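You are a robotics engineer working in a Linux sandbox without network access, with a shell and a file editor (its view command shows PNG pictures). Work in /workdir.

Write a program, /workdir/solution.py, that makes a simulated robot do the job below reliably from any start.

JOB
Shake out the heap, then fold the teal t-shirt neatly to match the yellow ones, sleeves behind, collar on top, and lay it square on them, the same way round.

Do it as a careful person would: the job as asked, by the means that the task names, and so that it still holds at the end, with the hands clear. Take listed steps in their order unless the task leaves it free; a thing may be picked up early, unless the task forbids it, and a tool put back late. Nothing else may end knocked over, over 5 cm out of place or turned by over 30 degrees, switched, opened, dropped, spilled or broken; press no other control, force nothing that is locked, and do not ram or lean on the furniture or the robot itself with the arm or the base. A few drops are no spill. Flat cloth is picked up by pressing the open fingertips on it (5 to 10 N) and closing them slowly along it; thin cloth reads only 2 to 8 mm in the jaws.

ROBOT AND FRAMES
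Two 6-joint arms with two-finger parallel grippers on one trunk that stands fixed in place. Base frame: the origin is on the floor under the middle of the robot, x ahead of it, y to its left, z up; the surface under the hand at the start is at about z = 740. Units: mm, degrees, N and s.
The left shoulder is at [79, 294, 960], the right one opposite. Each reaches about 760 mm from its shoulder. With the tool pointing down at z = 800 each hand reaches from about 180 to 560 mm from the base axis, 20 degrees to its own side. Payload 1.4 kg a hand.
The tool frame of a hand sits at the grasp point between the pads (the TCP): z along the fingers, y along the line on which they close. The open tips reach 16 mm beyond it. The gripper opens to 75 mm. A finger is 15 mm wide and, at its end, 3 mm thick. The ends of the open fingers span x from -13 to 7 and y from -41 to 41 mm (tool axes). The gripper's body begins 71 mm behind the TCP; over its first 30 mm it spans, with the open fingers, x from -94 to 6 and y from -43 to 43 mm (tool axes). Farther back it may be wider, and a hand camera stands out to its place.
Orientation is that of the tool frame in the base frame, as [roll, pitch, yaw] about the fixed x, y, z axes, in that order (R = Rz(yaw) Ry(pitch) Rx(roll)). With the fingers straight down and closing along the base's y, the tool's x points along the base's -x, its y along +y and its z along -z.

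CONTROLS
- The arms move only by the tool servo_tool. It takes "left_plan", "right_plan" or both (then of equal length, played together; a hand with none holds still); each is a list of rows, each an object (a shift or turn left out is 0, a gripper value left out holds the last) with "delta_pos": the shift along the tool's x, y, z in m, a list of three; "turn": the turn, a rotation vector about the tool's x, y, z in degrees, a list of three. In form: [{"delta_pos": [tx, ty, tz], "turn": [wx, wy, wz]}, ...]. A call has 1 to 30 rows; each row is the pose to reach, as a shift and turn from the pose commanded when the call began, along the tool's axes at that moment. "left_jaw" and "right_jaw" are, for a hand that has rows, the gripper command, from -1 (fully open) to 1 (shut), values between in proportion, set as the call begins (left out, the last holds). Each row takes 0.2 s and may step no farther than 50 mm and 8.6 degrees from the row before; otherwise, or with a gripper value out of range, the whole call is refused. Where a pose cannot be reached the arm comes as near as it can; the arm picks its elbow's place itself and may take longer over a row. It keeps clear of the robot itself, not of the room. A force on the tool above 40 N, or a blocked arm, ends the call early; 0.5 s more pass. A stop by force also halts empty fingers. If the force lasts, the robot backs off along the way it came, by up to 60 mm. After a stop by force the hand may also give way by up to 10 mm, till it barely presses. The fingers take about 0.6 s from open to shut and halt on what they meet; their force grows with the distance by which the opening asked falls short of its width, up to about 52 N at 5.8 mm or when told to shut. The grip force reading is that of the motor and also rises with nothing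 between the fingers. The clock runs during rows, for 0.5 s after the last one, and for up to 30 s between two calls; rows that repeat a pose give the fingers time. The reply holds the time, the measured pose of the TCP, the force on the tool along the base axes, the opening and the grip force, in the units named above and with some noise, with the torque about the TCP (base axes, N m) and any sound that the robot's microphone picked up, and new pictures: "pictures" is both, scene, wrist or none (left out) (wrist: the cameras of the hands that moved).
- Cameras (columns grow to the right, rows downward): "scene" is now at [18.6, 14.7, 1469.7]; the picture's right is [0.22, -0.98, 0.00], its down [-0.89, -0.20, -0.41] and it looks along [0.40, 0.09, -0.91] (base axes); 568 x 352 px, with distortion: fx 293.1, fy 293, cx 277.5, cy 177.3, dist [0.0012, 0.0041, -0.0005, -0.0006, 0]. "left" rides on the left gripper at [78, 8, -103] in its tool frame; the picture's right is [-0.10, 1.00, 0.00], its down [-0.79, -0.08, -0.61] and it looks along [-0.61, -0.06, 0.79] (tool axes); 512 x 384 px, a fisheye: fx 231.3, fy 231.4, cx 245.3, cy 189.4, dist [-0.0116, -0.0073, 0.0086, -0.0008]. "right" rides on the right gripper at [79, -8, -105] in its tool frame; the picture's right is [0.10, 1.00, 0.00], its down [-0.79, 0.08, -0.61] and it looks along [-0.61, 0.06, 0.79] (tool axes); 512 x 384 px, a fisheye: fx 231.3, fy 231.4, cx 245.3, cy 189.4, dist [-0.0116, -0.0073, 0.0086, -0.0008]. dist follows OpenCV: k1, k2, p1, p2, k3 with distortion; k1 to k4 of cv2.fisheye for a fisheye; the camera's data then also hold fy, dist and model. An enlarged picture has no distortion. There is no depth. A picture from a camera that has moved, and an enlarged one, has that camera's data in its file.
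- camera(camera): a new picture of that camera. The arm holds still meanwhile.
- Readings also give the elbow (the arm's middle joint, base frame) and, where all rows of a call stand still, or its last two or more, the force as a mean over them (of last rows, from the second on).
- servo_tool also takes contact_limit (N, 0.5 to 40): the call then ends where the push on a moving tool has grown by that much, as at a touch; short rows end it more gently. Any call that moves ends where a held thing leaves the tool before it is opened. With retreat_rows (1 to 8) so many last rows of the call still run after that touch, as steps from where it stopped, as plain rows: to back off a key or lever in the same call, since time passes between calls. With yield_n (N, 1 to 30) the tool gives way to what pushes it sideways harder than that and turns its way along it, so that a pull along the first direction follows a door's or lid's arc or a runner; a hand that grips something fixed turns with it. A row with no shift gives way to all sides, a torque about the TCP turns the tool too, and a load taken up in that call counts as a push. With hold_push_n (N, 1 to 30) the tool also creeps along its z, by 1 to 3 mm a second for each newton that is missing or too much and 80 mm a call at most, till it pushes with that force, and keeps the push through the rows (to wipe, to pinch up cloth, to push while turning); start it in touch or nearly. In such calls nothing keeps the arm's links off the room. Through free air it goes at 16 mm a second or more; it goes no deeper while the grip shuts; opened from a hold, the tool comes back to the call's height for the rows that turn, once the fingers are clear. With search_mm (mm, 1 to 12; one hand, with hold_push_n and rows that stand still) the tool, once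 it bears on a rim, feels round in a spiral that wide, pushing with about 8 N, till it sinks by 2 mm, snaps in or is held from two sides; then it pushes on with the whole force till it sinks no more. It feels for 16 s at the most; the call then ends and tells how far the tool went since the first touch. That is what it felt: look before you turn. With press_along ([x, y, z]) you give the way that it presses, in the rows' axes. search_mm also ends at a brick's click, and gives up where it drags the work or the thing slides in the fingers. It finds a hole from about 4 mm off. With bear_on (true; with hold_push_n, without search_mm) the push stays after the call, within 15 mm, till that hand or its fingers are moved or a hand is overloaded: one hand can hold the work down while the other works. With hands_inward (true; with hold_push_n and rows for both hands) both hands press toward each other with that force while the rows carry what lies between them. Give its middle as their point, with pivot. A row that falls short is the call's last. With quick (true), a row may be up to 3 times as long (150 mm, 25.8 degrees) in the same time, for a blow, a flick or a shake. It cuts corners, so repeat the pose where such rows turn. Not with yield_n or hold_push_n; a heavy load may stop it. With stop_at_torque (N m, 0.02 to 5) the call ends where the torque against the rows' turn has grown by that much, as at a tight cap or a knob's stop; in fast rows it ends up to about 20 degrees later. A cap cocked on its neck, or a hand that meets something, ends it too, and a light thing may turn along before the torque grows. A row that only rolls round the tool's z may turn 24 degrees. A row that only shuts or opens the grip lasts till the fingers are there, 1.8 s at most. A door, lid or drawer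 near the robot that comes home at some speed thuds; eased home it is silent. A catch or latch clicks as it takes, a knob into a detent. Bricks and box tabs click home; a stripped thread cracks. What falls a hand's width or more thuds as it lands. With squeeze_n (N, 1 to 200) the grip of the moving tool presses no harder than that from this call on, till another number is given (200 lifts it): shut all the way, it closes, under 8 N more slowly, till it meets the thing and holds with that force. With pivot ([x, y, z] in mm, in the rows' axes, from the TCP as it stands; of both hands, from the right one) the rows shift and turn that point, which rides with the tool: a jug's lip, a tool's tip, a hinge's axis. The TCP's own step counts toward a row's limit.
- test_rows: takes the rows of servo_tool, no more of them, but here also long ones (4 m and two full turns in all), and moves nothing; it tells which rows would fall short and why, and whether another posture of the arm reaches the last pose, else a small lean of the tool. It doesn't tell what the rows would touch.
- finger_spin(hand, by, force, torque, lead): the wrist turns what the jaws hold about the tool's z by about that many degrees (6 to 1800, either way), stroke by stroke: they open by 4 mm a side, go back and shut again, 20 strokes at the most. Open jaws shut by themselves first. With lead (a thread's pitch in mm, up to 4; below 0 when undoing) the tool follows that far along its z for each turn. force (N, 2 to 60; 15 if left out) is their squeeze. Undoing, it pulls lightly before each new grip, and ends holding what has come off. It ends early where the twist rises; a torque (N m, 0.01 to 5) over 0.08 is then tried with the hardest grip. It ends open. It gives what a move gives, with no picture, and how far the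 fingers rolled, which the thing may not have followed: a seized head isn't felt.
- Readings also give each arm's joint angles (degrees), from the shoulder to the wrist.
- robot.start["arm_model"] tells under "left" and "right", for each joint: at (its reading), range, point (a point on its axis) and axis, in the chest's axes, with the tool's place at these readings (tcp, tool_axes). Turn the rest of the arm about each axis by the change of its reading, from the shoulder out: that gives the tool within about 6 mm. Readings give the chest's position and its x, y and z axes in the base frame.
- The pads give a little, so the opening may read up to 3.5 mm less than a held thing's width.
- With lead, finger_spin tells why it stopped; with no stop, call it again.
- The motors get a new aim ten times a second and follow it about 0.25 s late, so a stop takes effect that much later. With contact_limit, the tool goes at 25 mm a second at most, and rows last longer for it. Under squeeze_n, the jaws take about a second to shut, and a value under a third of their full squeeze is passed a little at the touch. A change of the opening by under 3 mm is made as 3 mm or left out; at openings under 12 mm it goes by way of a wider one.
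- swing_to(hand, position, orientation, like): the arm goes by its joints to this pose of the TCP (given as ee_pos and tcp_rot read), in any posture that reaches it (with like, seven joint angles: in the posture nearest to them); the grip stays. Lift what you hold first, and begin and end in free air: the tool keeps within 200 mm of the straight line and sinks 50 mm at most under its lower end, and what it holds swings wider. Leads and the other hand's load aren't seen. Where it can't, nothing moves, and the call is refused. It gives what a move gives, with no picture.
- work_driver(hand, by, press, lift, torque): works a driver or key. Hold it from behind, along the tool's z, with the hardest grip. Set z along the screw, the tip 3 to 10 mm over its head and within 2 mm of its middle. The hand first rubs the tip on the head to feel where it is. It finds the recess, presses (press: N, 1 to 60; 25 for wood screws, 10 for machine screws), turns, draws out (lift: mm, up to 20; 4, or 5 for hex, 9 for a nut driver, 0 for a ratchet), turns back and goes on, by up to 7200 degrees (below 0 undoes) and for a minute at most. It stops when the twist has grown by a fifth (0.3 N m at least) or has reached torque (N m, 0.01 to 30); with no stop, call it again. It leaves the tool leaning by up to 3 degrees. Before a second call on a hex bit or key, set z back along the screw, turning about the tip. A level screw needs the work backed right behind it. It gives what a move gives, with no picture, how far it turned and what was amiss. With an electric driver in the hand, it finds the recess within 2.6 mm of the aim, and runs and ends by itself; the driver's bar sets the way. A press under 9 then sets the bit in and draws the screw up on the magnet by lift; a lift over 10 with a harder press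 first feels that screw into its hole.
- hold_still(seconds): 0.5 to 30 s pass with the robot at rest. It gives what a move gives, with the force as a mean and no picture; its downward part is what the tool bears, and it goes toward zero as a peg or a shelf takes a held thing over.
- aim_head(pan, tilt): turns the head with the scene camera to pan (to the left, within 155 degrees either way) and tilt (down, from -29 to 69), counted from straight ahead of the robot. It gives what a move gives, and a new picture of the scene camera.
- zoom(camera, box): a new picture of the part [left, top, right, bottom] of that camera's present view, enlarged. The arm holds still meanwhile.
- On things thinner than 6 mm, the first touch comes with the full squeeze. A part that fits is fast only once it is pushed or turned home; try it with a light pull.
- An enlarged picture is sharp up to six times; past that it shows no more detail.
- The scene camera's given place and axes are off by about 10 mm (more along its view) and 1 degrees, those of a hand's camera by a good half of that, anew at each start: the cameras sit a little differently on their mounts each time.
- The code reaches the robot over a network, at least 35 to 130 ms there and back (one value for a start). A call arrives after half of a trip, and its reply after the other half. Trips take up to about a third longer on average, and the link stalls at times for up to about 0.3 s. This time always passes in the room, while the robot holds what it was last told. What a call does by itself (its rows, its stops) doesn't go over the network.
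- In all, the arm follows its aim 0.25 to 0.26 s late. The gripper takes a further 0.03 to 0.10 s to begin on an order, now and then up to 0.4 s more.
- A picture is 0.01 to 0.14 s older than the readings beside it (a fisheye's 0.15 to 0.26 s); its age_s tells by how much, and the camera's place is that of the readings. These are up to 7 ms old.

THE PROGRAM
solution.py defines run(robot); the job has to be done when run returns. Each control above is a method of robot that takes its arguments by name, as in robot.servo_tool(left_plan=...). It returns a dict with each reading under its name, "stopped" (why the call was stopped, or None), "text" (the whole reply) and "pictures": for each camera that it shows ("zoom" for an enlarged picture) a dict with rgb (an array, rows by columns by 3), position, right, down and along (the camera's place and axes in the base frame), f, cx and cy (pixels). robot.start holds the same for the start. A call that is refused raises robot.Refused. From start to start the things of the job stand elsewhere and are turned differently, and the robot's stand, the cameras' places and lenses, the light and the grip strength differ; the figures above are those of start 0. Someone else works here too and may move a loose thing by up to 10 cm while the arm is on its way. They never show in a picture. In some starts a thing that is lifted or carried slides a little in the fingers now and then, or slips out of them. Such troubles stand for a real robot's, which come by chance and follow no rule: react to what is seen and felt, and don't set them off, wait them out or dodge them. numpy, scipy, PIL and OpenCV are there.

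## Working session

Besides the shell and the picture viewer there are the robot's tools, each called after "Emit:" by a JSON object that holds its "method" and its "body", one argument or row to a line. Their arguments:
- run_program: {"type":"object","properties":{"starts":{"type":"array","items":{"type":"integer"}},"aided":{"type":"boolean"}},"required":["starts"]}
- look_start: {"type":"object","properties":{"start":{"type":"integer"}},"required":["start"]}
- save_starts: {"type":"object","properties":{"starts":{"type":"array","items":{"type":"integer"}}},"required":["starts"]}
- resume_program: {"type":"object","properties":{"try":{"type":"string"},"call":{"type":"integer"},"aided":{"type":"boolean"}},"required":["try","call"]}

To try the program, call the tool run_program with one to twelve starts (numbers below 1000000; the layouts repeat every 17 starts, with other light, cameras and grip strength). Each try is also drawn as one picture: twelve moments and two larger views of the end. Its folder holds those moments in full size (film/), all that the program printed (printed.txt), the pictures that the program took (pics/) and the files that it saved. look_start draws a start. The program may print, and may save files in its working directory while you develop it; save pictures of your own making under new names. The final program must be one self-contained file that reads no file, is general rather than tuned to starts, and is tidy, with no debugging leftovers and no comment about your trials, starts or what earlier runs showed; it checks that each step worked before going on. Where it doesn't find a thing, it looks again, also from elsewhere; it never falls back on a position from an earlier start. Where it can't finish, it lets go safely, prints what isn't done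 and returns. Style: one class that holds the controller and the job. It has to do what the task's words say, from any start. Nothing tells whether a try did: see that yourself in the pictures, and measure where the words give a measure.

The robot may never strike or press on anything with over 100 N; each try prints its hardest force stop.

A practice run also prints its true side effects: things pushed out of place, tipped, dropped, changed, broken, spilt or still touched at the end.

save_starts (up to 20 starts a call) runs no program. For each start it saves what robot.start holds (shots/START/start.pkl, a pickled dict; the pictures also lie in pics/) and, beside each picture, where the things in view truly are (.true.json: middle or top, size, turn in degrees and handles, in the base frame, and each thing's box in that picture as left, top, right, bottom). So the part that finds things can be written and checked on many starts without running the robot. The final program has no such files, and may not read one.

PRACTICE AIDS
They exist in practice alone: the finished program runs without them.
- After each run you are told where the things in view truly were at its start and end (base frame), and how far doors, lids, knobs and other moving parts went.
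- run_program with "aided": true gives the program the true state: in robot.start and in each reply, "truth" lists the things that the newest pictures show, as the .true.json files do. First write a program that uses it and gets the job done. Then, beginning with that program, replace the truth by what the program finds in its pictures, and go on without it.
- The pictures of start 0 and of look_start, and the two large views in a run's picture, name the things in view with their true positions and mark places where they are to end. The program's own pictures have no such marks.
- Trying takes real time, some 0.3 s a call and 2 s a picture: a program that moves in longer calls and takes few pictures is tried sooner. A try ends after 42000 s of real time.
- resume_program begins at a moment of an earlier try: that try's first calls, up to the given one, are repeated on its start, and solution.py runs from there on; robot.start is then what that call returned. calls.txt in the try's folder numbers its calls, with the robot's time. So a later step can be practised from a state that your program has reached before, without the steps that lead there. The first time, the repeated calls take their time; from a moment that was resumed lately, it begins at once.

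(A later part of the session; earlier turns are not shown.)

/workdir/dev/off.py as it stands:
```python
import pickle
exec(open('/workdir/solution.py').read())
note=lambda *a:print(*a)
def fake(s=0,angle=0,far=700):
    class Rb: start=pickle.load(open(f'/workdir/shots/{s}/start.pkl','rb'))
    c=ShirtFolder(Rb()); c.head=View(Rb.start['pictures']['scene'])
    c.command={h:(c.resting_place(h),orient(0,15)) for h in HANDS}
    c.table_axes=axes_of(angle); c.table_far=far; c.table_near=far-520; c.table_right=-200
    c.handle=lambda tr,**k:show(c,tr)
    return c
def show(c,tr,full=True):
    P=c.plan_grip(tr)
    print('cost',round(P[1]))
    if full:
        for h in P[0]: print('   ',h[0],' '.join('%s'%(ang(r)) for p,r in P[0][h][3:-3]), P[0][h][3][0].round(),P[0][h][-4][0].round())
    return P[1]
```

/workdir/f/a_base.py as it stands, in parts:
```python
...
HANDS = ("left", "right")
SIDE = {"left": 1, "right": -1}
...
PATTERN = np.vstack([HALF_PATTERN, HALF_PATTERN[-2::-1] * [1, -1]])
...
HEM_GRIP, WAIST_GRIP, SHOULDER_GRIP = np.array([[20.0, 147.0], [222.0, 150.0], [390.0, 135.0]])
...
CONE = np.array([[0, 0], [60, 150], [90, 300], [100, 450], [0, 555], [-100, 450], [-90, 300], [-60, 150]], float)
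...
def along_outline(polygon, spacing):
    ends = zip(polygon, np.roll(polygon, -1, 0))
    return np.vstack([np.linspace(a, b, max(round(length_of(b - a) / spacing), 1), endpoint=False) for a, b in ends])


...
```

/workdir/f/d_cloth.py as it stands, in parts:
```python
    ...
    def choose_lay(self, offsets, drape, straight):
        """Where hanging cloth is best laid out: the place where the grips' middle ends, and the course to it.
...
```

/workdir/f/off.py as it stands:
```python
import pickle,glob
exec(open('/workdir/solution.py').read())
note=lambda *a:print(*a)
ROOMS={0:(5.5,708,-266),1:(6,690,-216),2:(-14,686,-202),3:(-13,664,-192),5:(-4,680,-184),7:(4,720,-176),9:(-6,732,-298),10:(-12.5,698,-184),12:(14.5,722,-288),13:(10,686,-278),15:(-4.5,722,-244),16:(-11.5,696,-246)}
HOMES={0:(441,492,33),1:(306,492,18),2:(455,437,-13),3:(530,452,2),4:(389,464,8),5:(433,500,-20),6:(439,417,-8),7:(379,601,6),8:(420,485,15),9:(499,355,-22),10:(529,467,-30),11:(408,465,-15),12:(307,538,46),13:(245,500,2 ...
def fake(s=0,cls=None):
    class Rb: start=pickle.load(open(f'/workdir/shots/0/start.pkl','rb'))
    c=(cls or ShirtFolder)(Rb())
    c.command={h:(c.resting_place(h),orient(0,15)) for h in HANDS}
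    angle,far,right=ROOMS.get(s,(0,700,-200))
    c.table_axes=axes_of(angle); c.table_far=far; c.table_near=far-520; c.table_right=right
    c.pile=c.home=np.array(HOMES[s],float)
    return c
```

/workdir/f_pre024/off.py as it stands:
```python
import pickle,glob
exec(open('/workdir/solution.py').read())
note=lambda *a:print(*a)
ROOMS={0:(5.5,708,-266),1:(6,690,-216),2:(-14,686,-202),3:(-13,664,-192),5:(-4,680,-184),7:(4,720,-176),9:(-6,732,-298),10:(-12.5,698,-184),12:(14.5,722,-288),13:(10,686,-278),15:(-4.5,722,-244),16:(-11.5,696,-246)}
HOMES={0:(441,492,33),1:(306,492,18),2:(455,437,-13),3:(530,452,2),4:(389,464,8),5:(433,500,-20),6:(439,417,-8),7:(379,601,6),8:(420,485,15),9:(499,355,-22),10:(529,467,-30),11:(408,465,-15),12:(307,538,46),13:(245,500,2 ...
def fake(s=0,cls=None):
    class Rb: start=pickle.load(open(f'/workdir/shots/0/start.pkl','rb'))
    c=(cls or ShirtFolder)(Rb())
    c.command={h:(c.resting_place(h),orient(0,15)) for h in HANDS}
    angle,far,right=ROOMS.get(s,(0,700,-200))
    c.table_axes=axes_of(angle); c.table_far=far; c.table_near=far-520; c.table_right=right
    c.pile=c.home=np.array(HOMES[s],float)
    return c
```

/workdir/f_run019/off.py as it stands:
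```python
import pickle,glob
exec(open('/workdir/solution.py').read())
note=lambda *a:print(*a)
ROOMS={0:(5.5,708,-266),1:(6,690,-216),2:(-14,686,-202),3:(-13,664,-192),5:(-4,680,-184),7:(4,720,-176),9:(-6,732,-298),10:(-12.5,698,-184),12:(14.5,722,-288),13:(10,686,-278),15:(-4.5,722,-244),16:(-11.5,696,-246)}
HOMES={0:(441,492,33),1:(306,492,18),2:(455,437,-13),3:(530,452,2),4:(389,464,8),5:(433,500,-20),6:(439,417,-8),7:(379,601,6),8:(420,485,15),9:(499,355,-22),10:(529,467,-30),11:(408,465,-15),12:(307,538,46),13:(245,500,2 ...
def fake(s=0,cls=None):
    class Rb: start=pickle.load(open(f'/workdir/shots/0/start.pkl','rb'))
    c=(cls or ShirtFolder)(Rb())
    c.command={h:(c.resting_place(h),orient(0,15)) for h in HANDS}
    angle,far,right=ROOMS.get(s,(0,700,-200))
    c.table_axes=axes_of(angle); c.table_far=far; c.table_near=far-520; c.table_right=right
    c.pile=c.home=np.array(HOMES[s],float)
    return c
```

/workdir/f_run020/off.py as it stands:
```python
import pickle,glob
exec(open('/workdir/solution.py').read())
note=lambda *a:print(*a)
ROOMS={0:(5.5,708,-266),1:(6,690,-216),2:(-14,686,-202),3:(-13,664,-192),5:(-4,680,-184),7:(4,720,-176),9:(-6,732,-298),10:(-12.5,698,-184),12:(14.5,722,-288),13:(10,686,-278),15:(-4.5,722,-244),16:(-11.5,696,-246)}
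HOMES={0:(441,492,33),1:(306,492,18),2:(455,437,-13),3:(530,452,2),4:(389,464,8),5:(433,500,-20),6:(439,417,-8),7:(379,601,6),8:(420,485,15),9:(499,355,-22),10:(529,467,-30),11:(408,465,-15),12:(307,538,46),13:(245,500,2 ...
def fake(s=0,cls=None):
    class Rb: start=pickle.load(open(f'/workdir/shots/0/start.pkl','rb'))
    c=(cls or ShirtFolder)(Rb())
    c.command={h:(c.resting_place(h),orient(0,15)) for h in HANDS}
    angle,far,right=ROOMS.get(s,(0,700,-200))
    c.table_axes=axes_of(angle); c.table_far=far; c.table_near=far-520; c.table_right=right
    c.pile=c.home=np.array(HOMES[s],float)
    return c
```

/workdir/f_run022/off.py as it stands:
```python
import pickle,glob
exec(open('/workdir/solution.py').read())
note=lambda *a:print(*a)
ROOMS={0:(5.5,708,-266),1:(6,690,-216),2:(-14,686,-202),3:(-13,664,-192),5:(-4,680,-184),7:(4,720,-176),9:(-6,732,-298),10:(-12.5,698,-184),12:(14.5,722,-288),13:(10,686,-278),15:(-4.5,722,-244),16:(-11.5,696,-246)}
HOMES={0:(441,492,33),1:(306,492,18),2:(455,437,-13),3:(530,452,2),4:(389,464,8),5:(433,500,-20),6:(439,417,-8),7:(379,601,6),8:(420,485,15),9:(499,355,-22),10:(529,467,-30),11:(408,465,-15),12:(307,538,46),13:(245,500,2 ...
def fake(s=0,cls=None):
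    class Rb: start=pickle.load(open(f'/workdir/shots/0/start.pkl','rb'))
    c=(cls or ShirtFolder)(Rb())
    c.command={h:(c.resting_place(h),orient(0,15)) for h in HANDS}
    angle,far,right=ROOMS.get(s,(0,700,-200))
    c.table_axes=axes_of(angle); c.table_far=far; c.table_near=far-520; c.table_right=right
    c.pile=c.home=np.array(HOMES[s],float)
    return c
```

View /workdir/m1.png

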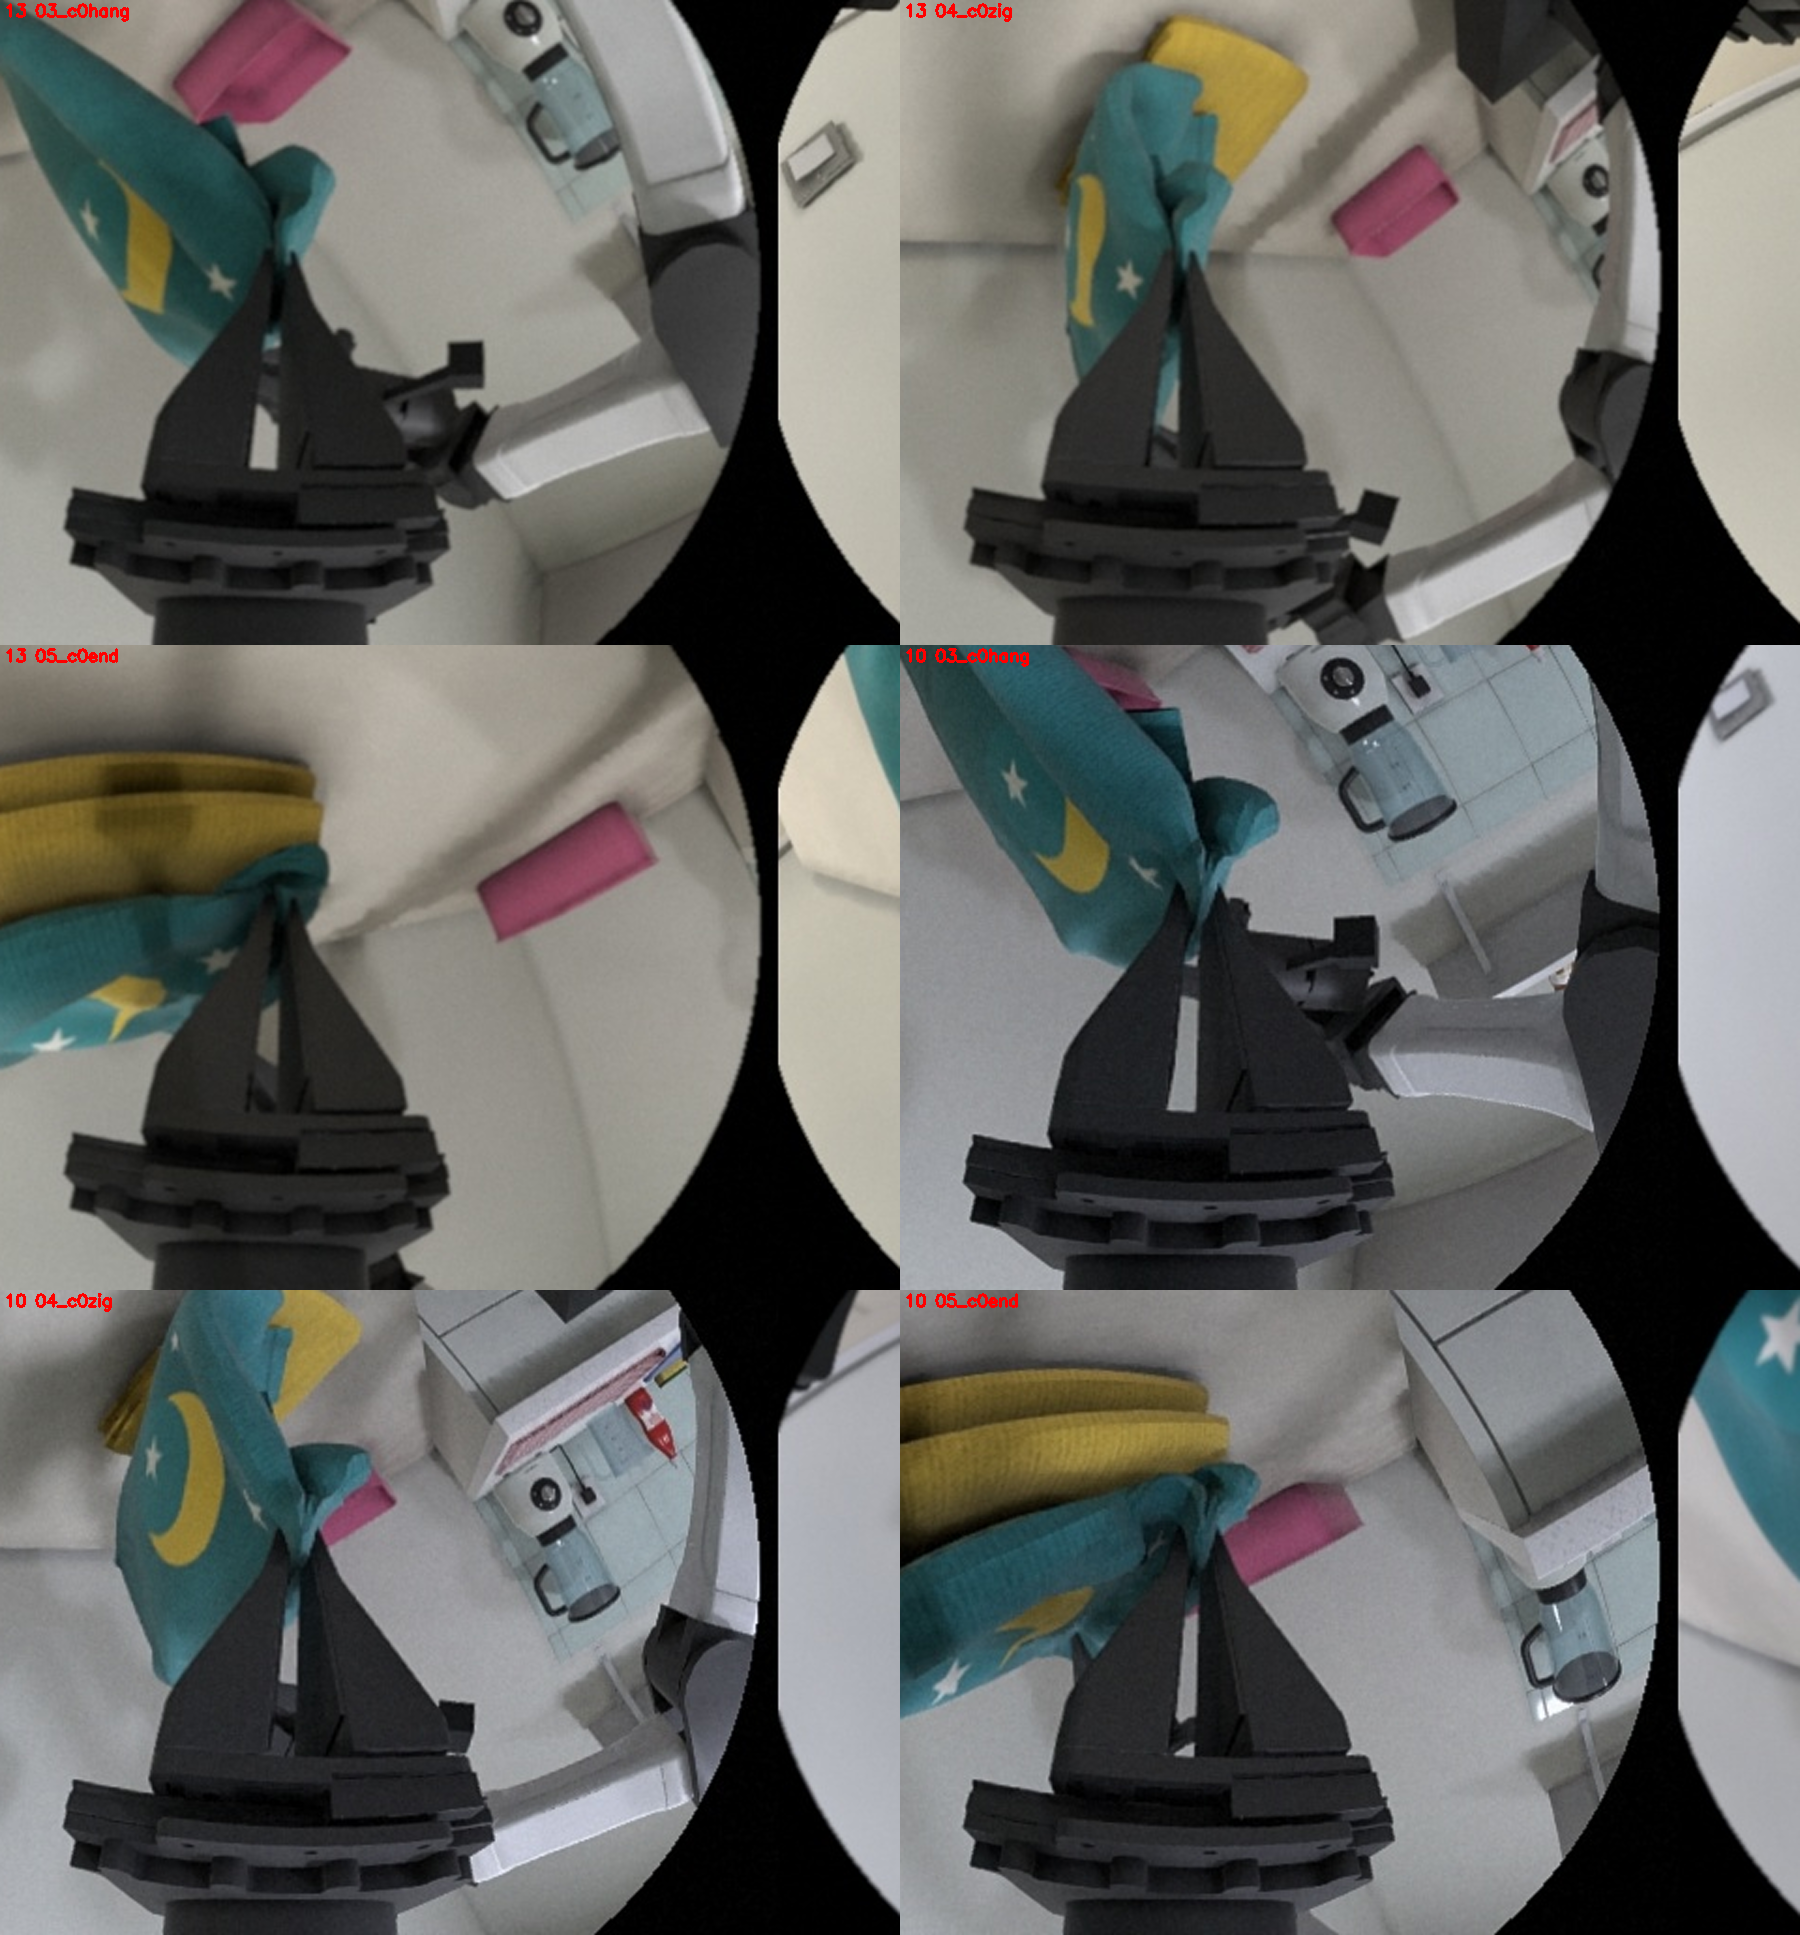

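```bash
cd /workdir; for s in 2057 2059; do echo == $s; awk '/JUDGE/{f=1} f' runs/024_start$s/log.txt | grep -v "plan \|aim \|carried" | sed -e 's/real=[0-9]*//' -e 's/array//g' -e 's/F=\[[^]]*\]//g' -e 's/, \[\[.*//' | cut -c1-200; done; python3 - <<'E'
import glob,cv2,numpy as np
ims=[]
for s in (2057,2059):
    for f in sorted(glob.glob('runs/024_start%d/top*'%s))[3:]:
        im=cv2.resize(cv2.imread(f),(330,220)); cv2.putText(im,f[14:-4],(4,14),0,0.5,(0,0,255),1); ims.append(im)
while len(ims)%5: ims.append(ims[0]*0)
cv2.imwrite('m1.png',np.vstack([np.hstack(ims[i:i+5]) for i in range(0,len(ims),5)]))
E
```

```text
== 2057
JUDGE ["the t-shirt's chest is not smooth"] edges [[-103.0, 103.0], [-104.0, 97.0]] extremes [[-118.0, 115.0], [-109.0, 101.0]] pile [450.2 254.6   4.4]
LAID centre [-8 -3 13] top 46.0 neck [100  -7   4] corners [111  36] [ 65 -30] [ 8 27] [  9 -28] open 0.28
SEE 6 share 0.29 t=126  [(0.28, 828.0
OP draw_out {'left': ([530. , 260.7, 782. ])} {'left': '50/0/0'}
  held t=140.7  | l p=[532 258 785] d=[ 2 -2  0]  w=2.0
  lay (([ 418., -174.]), -90.0)
PILE [451.8 254.4   4.6] [([449.0, 256.0], 4.0), ([459.0, 259.0], 2.0)]
SLIDE to [441.1 490.9  32.8]
PILE [437.1 409.5   3.9] [([435.0, 412.0], 5.0), ([445.0, 416.0], 2.0)]
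PILE [437.3 409.6   4. ] [([435.0, 412.0], 5.0), ([445.0, 416.0], 2.0)]
SLIDE to [441.1 490.9  32.8]
PILE [447.1 455.   13.5] [([445.0, 458.0], 14.0), ([455.0, 469.0], 11.0)]
PILE [446.9 455.2  13.2] [([445.0, 458.0], 14.0), ([455.0, 469.0], 11.0)]
SLIDE to [441.1 490.9  32.8]
PILE [448.6 469.5  16.2] [([447.0, 472.0], 17.0), ([456.0, 484.0], 14.0)]
PILE [448.4 469.7  16.3] [([447.0, 472.0], 17.0), ([456.0, 484.0], 14.0)]
SLIDE to [441.1 490.9  32.8]
PILE [449.3 470.5  15.9] [([447.0, 473.0], 17.0), ([456.0, 484.0], 14.0)]
PILE [449.6 470.8  15.9] [([447.0, 473.0], 17.0), ([456.0, 484.0], 14.0)]
SLIDE to [441.1 490.9  32.8]
PILE [450.  471.4  16. ] [([448.0, 474.0], 16.0), ([456.0, 484.0], 14.0)]
PILE [449.9 471.4  16. ] [([448.0, 474.0], 16.0), ([456.0, 484.0], 14.0)]
SLIDE to [441.1 490.9  32.8]
PILE [450.3 472.   15.5] [([448.0, 474.0], 16.0), ([456.0, 484.0], 14.0)]
SEE 7 share 0.39 t=276  [(0.36, 811.0
OP stretch_out {'left': ([433. , 553.6, 782. ]), 'right': ([436.2, 117.5, 740. ])} {'left': '100/0/0', 'right': '50/20/0'}
  held t=295.6  | l p=[412 549 783] d=[-9 -2 -3]  w=1.7 | r p=[439 137 759] d=[ 2  6 15]  w=2.6
LETGO
  lay (([238., 306.]), 110.0)
SEE 8 share 0.31 t=324  [(0.38, 781.0
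JUDGE ['the t-shirt does not lie folded on the pile']
SEE 9 share 0.36 t=326  [(0.38, 781.0
SEE 10 share 0.36 t=328  [(0.38, 781.0
OP stretch_out {'left': ([262.1, 298. , 740. ]), 'right': ([450.2, -95.7, 740. ])} {'left': '106/0/0', 'right': '96/5/0'}
  held t=339.2  | l p=[251 294 742] d=[-10  -6   0]  w=3.5 | r p=[444 -93 745] d=[-5 -4  0]  w=2.6
  lay (([274.,  66.]), 180.0)
PILE [448.1 470.4  16.2] [([447.0, 474.0], 16.0), ([455.0, 484.0], 15.0)]
SLIDE to [441.1 490.9  32.8]
PILE [444.7 497.3  29.7] [([444.0, 499.0], 29.0), ([449.0, 502.0], 28.0)]
SEE 11 share 0.53 t=380  [(0.57, 778.0
  FIT [298.4 112.  -26.7  -0.   -0.4] outline gaps 42.4 19.0 [] [10, 0, 2, 10, 35, 2]
OP draw_out {'left': ([483.7,  -1.9, 740. ])} {'left': '70/-5/0'}
  held t=398.0  | l p=[479  -7 745] d=[-3 -1  2]  w=3.5
  lay (([ 328., -198.]), -100.0)
SEE 12 share 0.43 t=422  [(0.44, 786.0
OP stretch_out {'left': ([447.9, 196.8, 740. ]), 'right': ([ 322.4, -189.7,  740. ])} {'left': '52/0/0', 'right': '72/0/0'}
  held t=433.4  | l p=[442 194 745] d=[-3  0 -2]  w=3.8 | r p=[ 319 -186  743] d=[-5 -2  0]  w=2.3
  lay (([274.,  66.]), 180.0)
SEE 13 share 0.59 t=456  [(0.61, 774.0
  FIT [314.9 108.3 111.9  -0.6  -2.5] outline gaps 32.6 5.0 [] [11, 2, 5, 5, 0, 35]
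OP open_out {'left': ([520., -18., 740.]), 'right': ([ 254.5, -112.5,  740. ])} {'left': '10/25/0', 'right': '60/15/0'}
  held t=475.4  | l p=[534 -28 752] d=[ 8 -7  6]  w=3.8 | r p=[253 -96 749] d=[0 4 3]  w=2.0
  PRINT faces robot True
SEE 14 share 0.38 t=500  [(0.4, 796.0
OP change_hands {'left': ([545.5,  -9. , 740. ]), 'right': ([277., -30., 740.])} {'left': '-16/25/0', 'right': '54/20/0'}
  held t=517.0  | l p=[559 -18 752] d=[9 2 5]  w=4.3 | r p=[275 -10 751] d=[0 2 5]  w=4.1
  lay (([274., 474.]), 130.0)
SHORT None ["right hand out of reach, approached as far as the arm can: row 1 (row 1: the arm would meet the robot's body; short by 25.0 mm and 4.0 degrees)"]
   at t=534.5  | l p=[411 536 784] d=[0 0 0]  w=2.9 | r p=[185 364 815] d=[0 0 0]  w=3.5
LETGO
  lay (([238., 306.]), 110.0)
SHORT None ["right hand out of reach, approached as far as the arm can: row 1 (row 1: the arm would meet the robot's body; short by 25.0 mm and 1.0 degrees)"]
   at t=554.5  | r p=[222 290 768] d=[0 0 0]  w=3.2
LETGO
SHORT None ["right hand out of reach, approached as far as the arm can: row 1 (row 1: the arm would meet the robot's body; short by 17.0 mm and 2.0 degrees)"]
   at t=556.8  | r p=[220 292 766] d=[0 0 0]  w=44.7
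LETGO
SHORT None ["right hand out of reach, approached as far as the arm can: row 1 (row 1: the arm would meet the robot's body; short by 33.0 mm and 4.0 degrees)"]
   at t=558.8  | r p=[220 292 766] d=[0 0 0]  w=44.7
SEE 15 share 0.13 t=560  [(0.36, 805.0
JUDGE ['the t-shirt does not lie folded on the pile']
SEE 16 share 0.15 t=563  [(0.36, 805.0
SEE 17 share 0.15 t=565  [(0.36, 805.0
OP draw_out {'right': ([339.8, 194.1, 740. ])} {'right': '70/25/0'}
LETGO
SEE 18 share 0.30 t=578  [(0.36, 805.0
JUDGE ['the t-shirt does not lie folded on the pile']
== 2059
JUDGE ["the t-shirt's chest is not smooth"] edges [[-102.0, 109.0], [-100.0, 101.0]] extremes [[-114.0, 122.0], [-102.0, 103.0]] pile [439.1 250.8   7.5]
LAID centre [-8  0 10] top 44.0 neck [106  -2   6] corners [103  43] [ 80 -29] [ 7 36] [  5 -31] open 0.3
SEE 6 share 0.30 t=115  [(0.3, 826.0
OP draw_out {'left': ([518.4, 261.3, 782. ])} {'left': '40/0/0'}
  held t=128.9  | l p=[524 257 786] d=[ 4 -4 -1]  w=1.8
  lay (([ 418., -198.]), -90.0)
PILE [438.8 249.6   7.2] [([441.0, 252.0], 8.0), ([450.0, 257.0], 5.0)]
SLIDE to [454.1 430.5 -13.8]
PILE [433.8 423.1 172.9] [([458.0, 423.0], -11.0), ([471.0, 426.0], -13.0)]
PILE [433.6 423.1 172.7] [([458.0, 423.0], -11.0), ([471.0, 426.0], -13.0)]
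SLIDE to [454.1 430.5 -13.8]
PILE [516.5 417.5 -44.1] [([516.0, 427.0], -44.0), ([524.0, 427.0], -46.0)]
PILE [516.4 417.2 -44.4] [([516.0, 427.0], -44.0), ([524.0, 427.0], -46.0)]
SLIDE to [454.1 430.5 -13.8]
PILE [479.7 425.3 -37.1] [([479.0, 433.0], -37.0), ([487.0, 434.0], -39.0)]
PILE [480.  425.4 -37.1] [([479.0, 433.0], -37.0), ([487.0, 434.0], -39.0)]
SLIDE to [454.1 430.5 -13.8]
PILE [480.  425.6 -37.5] [([479.0, 433.0], -37.0), ([487.0, 433.0], -39.0)]
PILE [480.1 425.7 -37.5] [([479.0, 433.0], -37.0), ([487.0, 433.0], -39.0)]
SLIDE to [454.1 430.5 -13.8]
PILE [458.  434.7 -22. ] [([457.0, 441.0], -22.0), ([465.0, 434.0], -23.0)]
SEE 7 share 0.27 t=243  [(0.27, 826.0
OP stretch_out {'left': ([386.3, 509. , 782. ]), 'right': ([382.6, 115.7, 740. ])} {'left': '59/0/0', 'right': '49/15/0'}
LETGO
SEE 8 share 0.24 t=282  [(0.27, 820.0
JUDGE ['the t-shirt does not lie folded on the pile']
SEE 9 share 0.27 t=285  [(0.27, 820.0
SEE 10 share 0.27 t=289  [(0.27, 820.0
OP stretch_out {'left': ([354.8, 511.1, 782. ]), 'right': ([378.8, 116.2, 740. ])} {'left': '63/0/0', 'right': '63/15/0'}
LETGO
SEE 11 share 0.24 t=322  [(0.28, 818.0
JUDGE ['the t-shirt does not lie folded on the pile']
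SEE 12 share 0.27 t=326  [(0.28, 818.0
SEE 13 share 0.27 t=329  [(0.28, 818.0
OP stretch_out {'left': ([318.1, 491.2, 740. ]), 'right': ([376.3, 119.1, 740. ])} {'left': '-41/-40/0', 'right': '69/15/0'}
LETGO
SEE 14 share 0.23 t=368  [(0.28, 804.0
JUDGE ['the t-shirt does not lie folded on the pile']
```

View /workdir/m1.png

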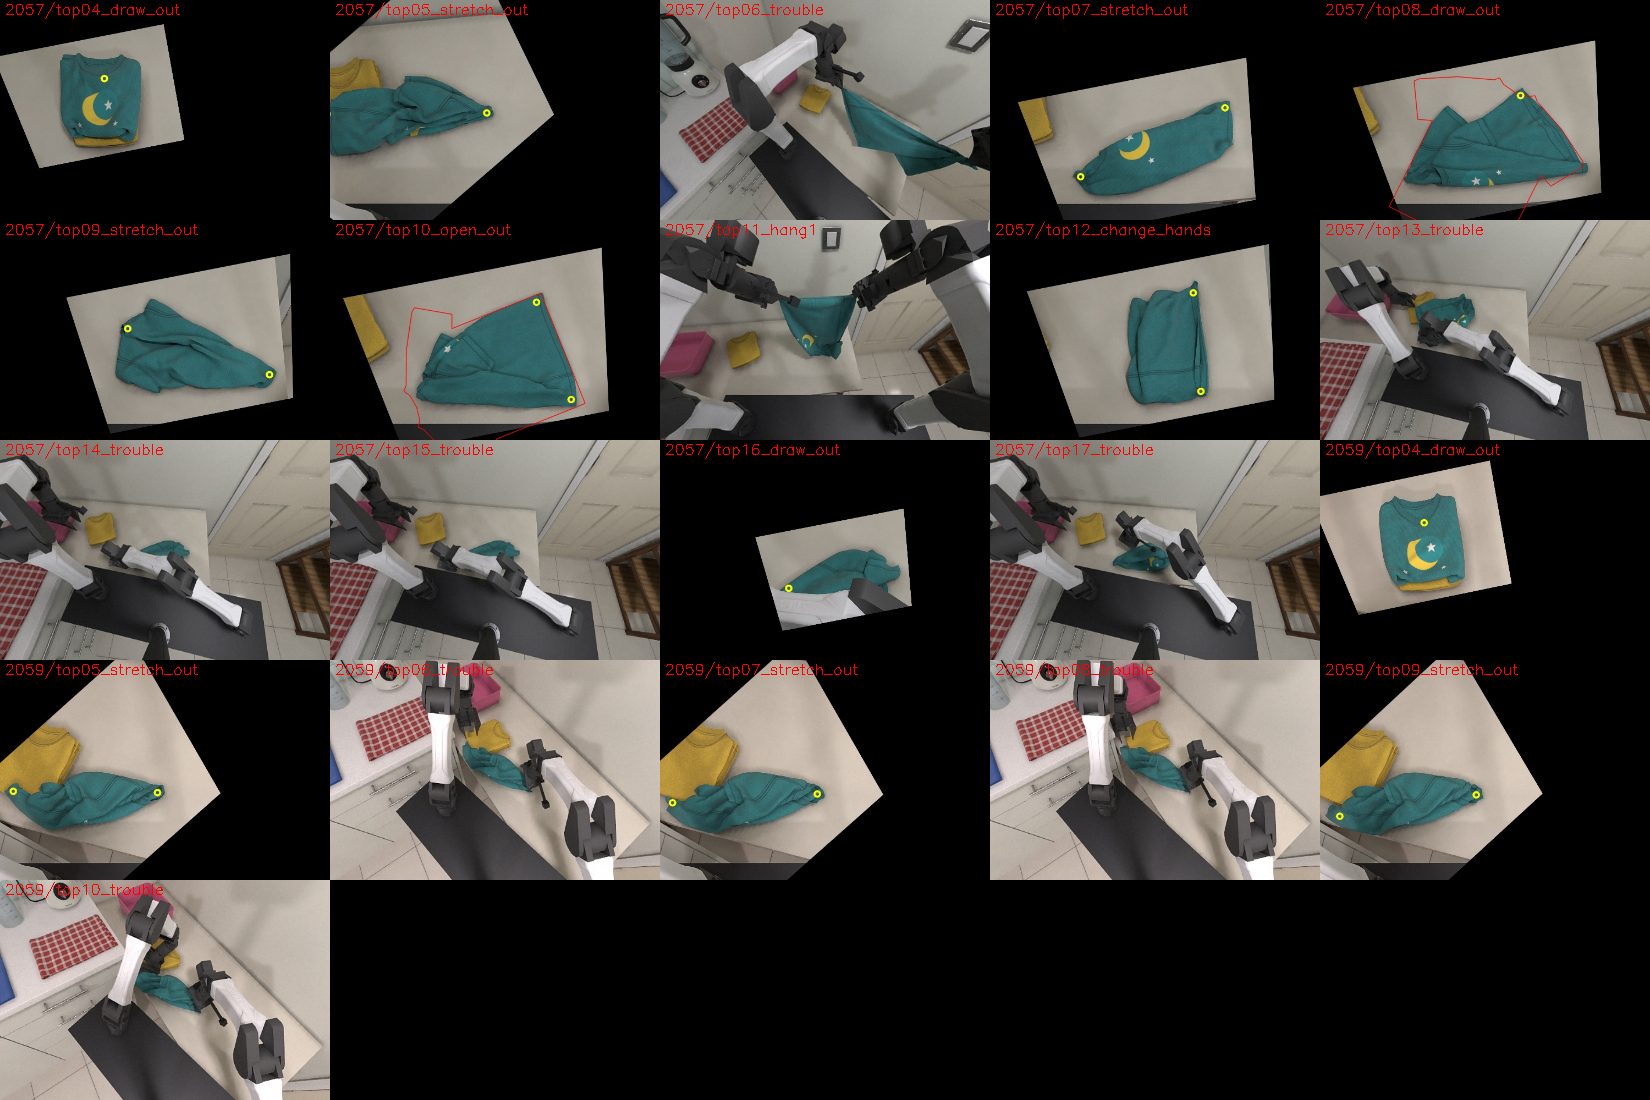

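```bash
cd /workdir/f; ls ../runs/024_start2069/pics | head -8; cat ../runs/024_start2069/pics/$(ls ../runs/024_start2069/pics | grep left.json | head -1) | head -c 600; echo; cat > o20.py <<'E'
exec(open('off.py').read())
for s in HOMES:
    c=fake(s); out=[]
    for corner,sense in ((SHOULDER_GRIP,1),(HEM_GRIP,-1)):
        drape = (along_outline(PATTERN, 60) - corner * [1, 0])[:, ::-1] * [1, -sense]; half=corner[1]+5
        out.append(c.choose_lay({h: sense * SIDE[h] * half for h in HANDS}, drape * [sense, 1], 90*(1-sense)))
    span=490; drape = along_outline(np.array([[-span / 2 - 20, 0], [span / 2 + 20, 0], [140, 320], [-140, 320]]), 80)
    out.append(c.choose_lay({h: -SIDE[h] * span/2 for h in HANDS}, drape * [-1, 1], 180))
    out.append(c.choose_lay({'left':0},CONE,-90)); out.append(c.choose_lay({'right':0},CONE,90))
    print(s,*['%s %d |'%(o[0].round(),o[1]) for o in out])
E
python3 o20.py
```

```text
000_left.json
000_left.png
000_right.json
000_right.png
000_scene.json
000_scene.png
002_left.json
002_left.png
{"position": [221.8, 264.9, 1055.5], "right": [0.1006, 0.995, -0.0011], "down": [0.7871, -0.0788, 0.6118], "along": [0.6087, -0.0624, -0.791], "f": 231.3, "cx": 245.3, "cy": 189.4, "fy": 231.4, "dist": [-0.0116, -0.0073, 0.0086, -0.0008], "model": "fisheye", "age_s": 0.172}
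0 [616.  90.] 0 | [220.  42.] 180 | [274.  42.] 170 | [ 328. -198.] -100 | [238. 306.] 110 |
1 [616. 138.] 0 | [220.  66.] 180 | [274. 114.] 180 | [ 292. -150.] -100 | [238. 306.] 110 |
2 [634.  42.] 0 | [220. -30.] 180 | [274.  42.] 170 | [ 346. -246.] -100 | [310. 282.] 100 |
3 [616.  66.] 0 | [220.  -6.] 180 | [274.  42.] 170 | [ 382. -246.] -90 | [238. 282.] 110 |
4 [616.  90.] 0 | [220.  42.] 180 | [274.  90.] 170 | [ 454. -150.] -70 | [238. 306.] 110 |
5 [616.  90.] 0 | [220.  42.] 180 | [274.  90.] 170 | [ 418. -174.] -90 | [238. 306.] 110 |
6 [634.  90.] 0 | [220.  42.] 180 | [238.  90.] 180 | [ 490. -150.] -70 | [238. 306.] 110 |
7 [616. 138.] 0 | [328. 402.] 130 | [274. 138.] 170 | [ 400. -102.] -90 | [220. 330.] 110 |
8 [616.  90.] 0 | [220.  42.] 180 | [274.  90.] 170 | [ 400. -150.] -80 | [238. 306.] 110 |
9 [634. -54.] 0 | [220. -30.] 180 | [274.  18.] 180 | [ 310. -270.] -100 | [346. 258.] 100 |
10 [634.  18.] 0 | [220.  -6.] 180 | [274.  66.] 170 | [ 418. -222.] -90 | [328. 282.] 100 |
11 [616.  90.] 0 | [220.  42.] 180 | [274.  90.] 170 | [ 508. -150.] -70 | [238. 306.] 110 |
12 [616. 138.] 0 | [310. 378.] 130 | [274.  90.] 180 | [ 328. -174.] -100 | [220. 306.] 110 |
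13 [616.  66.] 0 | [220.  66.] 180 | [256.  66.] 180 | [ 400. -174.] -90 | [220. 306.] 110 |
14 [616.  90.] 0 | [220.  42.] 180 | [274.  90.] 170 | [ 400. -150.] -80 | [238. 306.] 110 |
15 [634.  18.] 0 | [220.  -6.] 180 | [274.  42.] 170 | [ 382. -222.] -90 | [274. 306.] 100 |
16 [616. -78.] 0 | [220. -54.] 180 | [274.  -6.] 180 | [ 328. -270.] -100 | [346. 258.] 100 |
```

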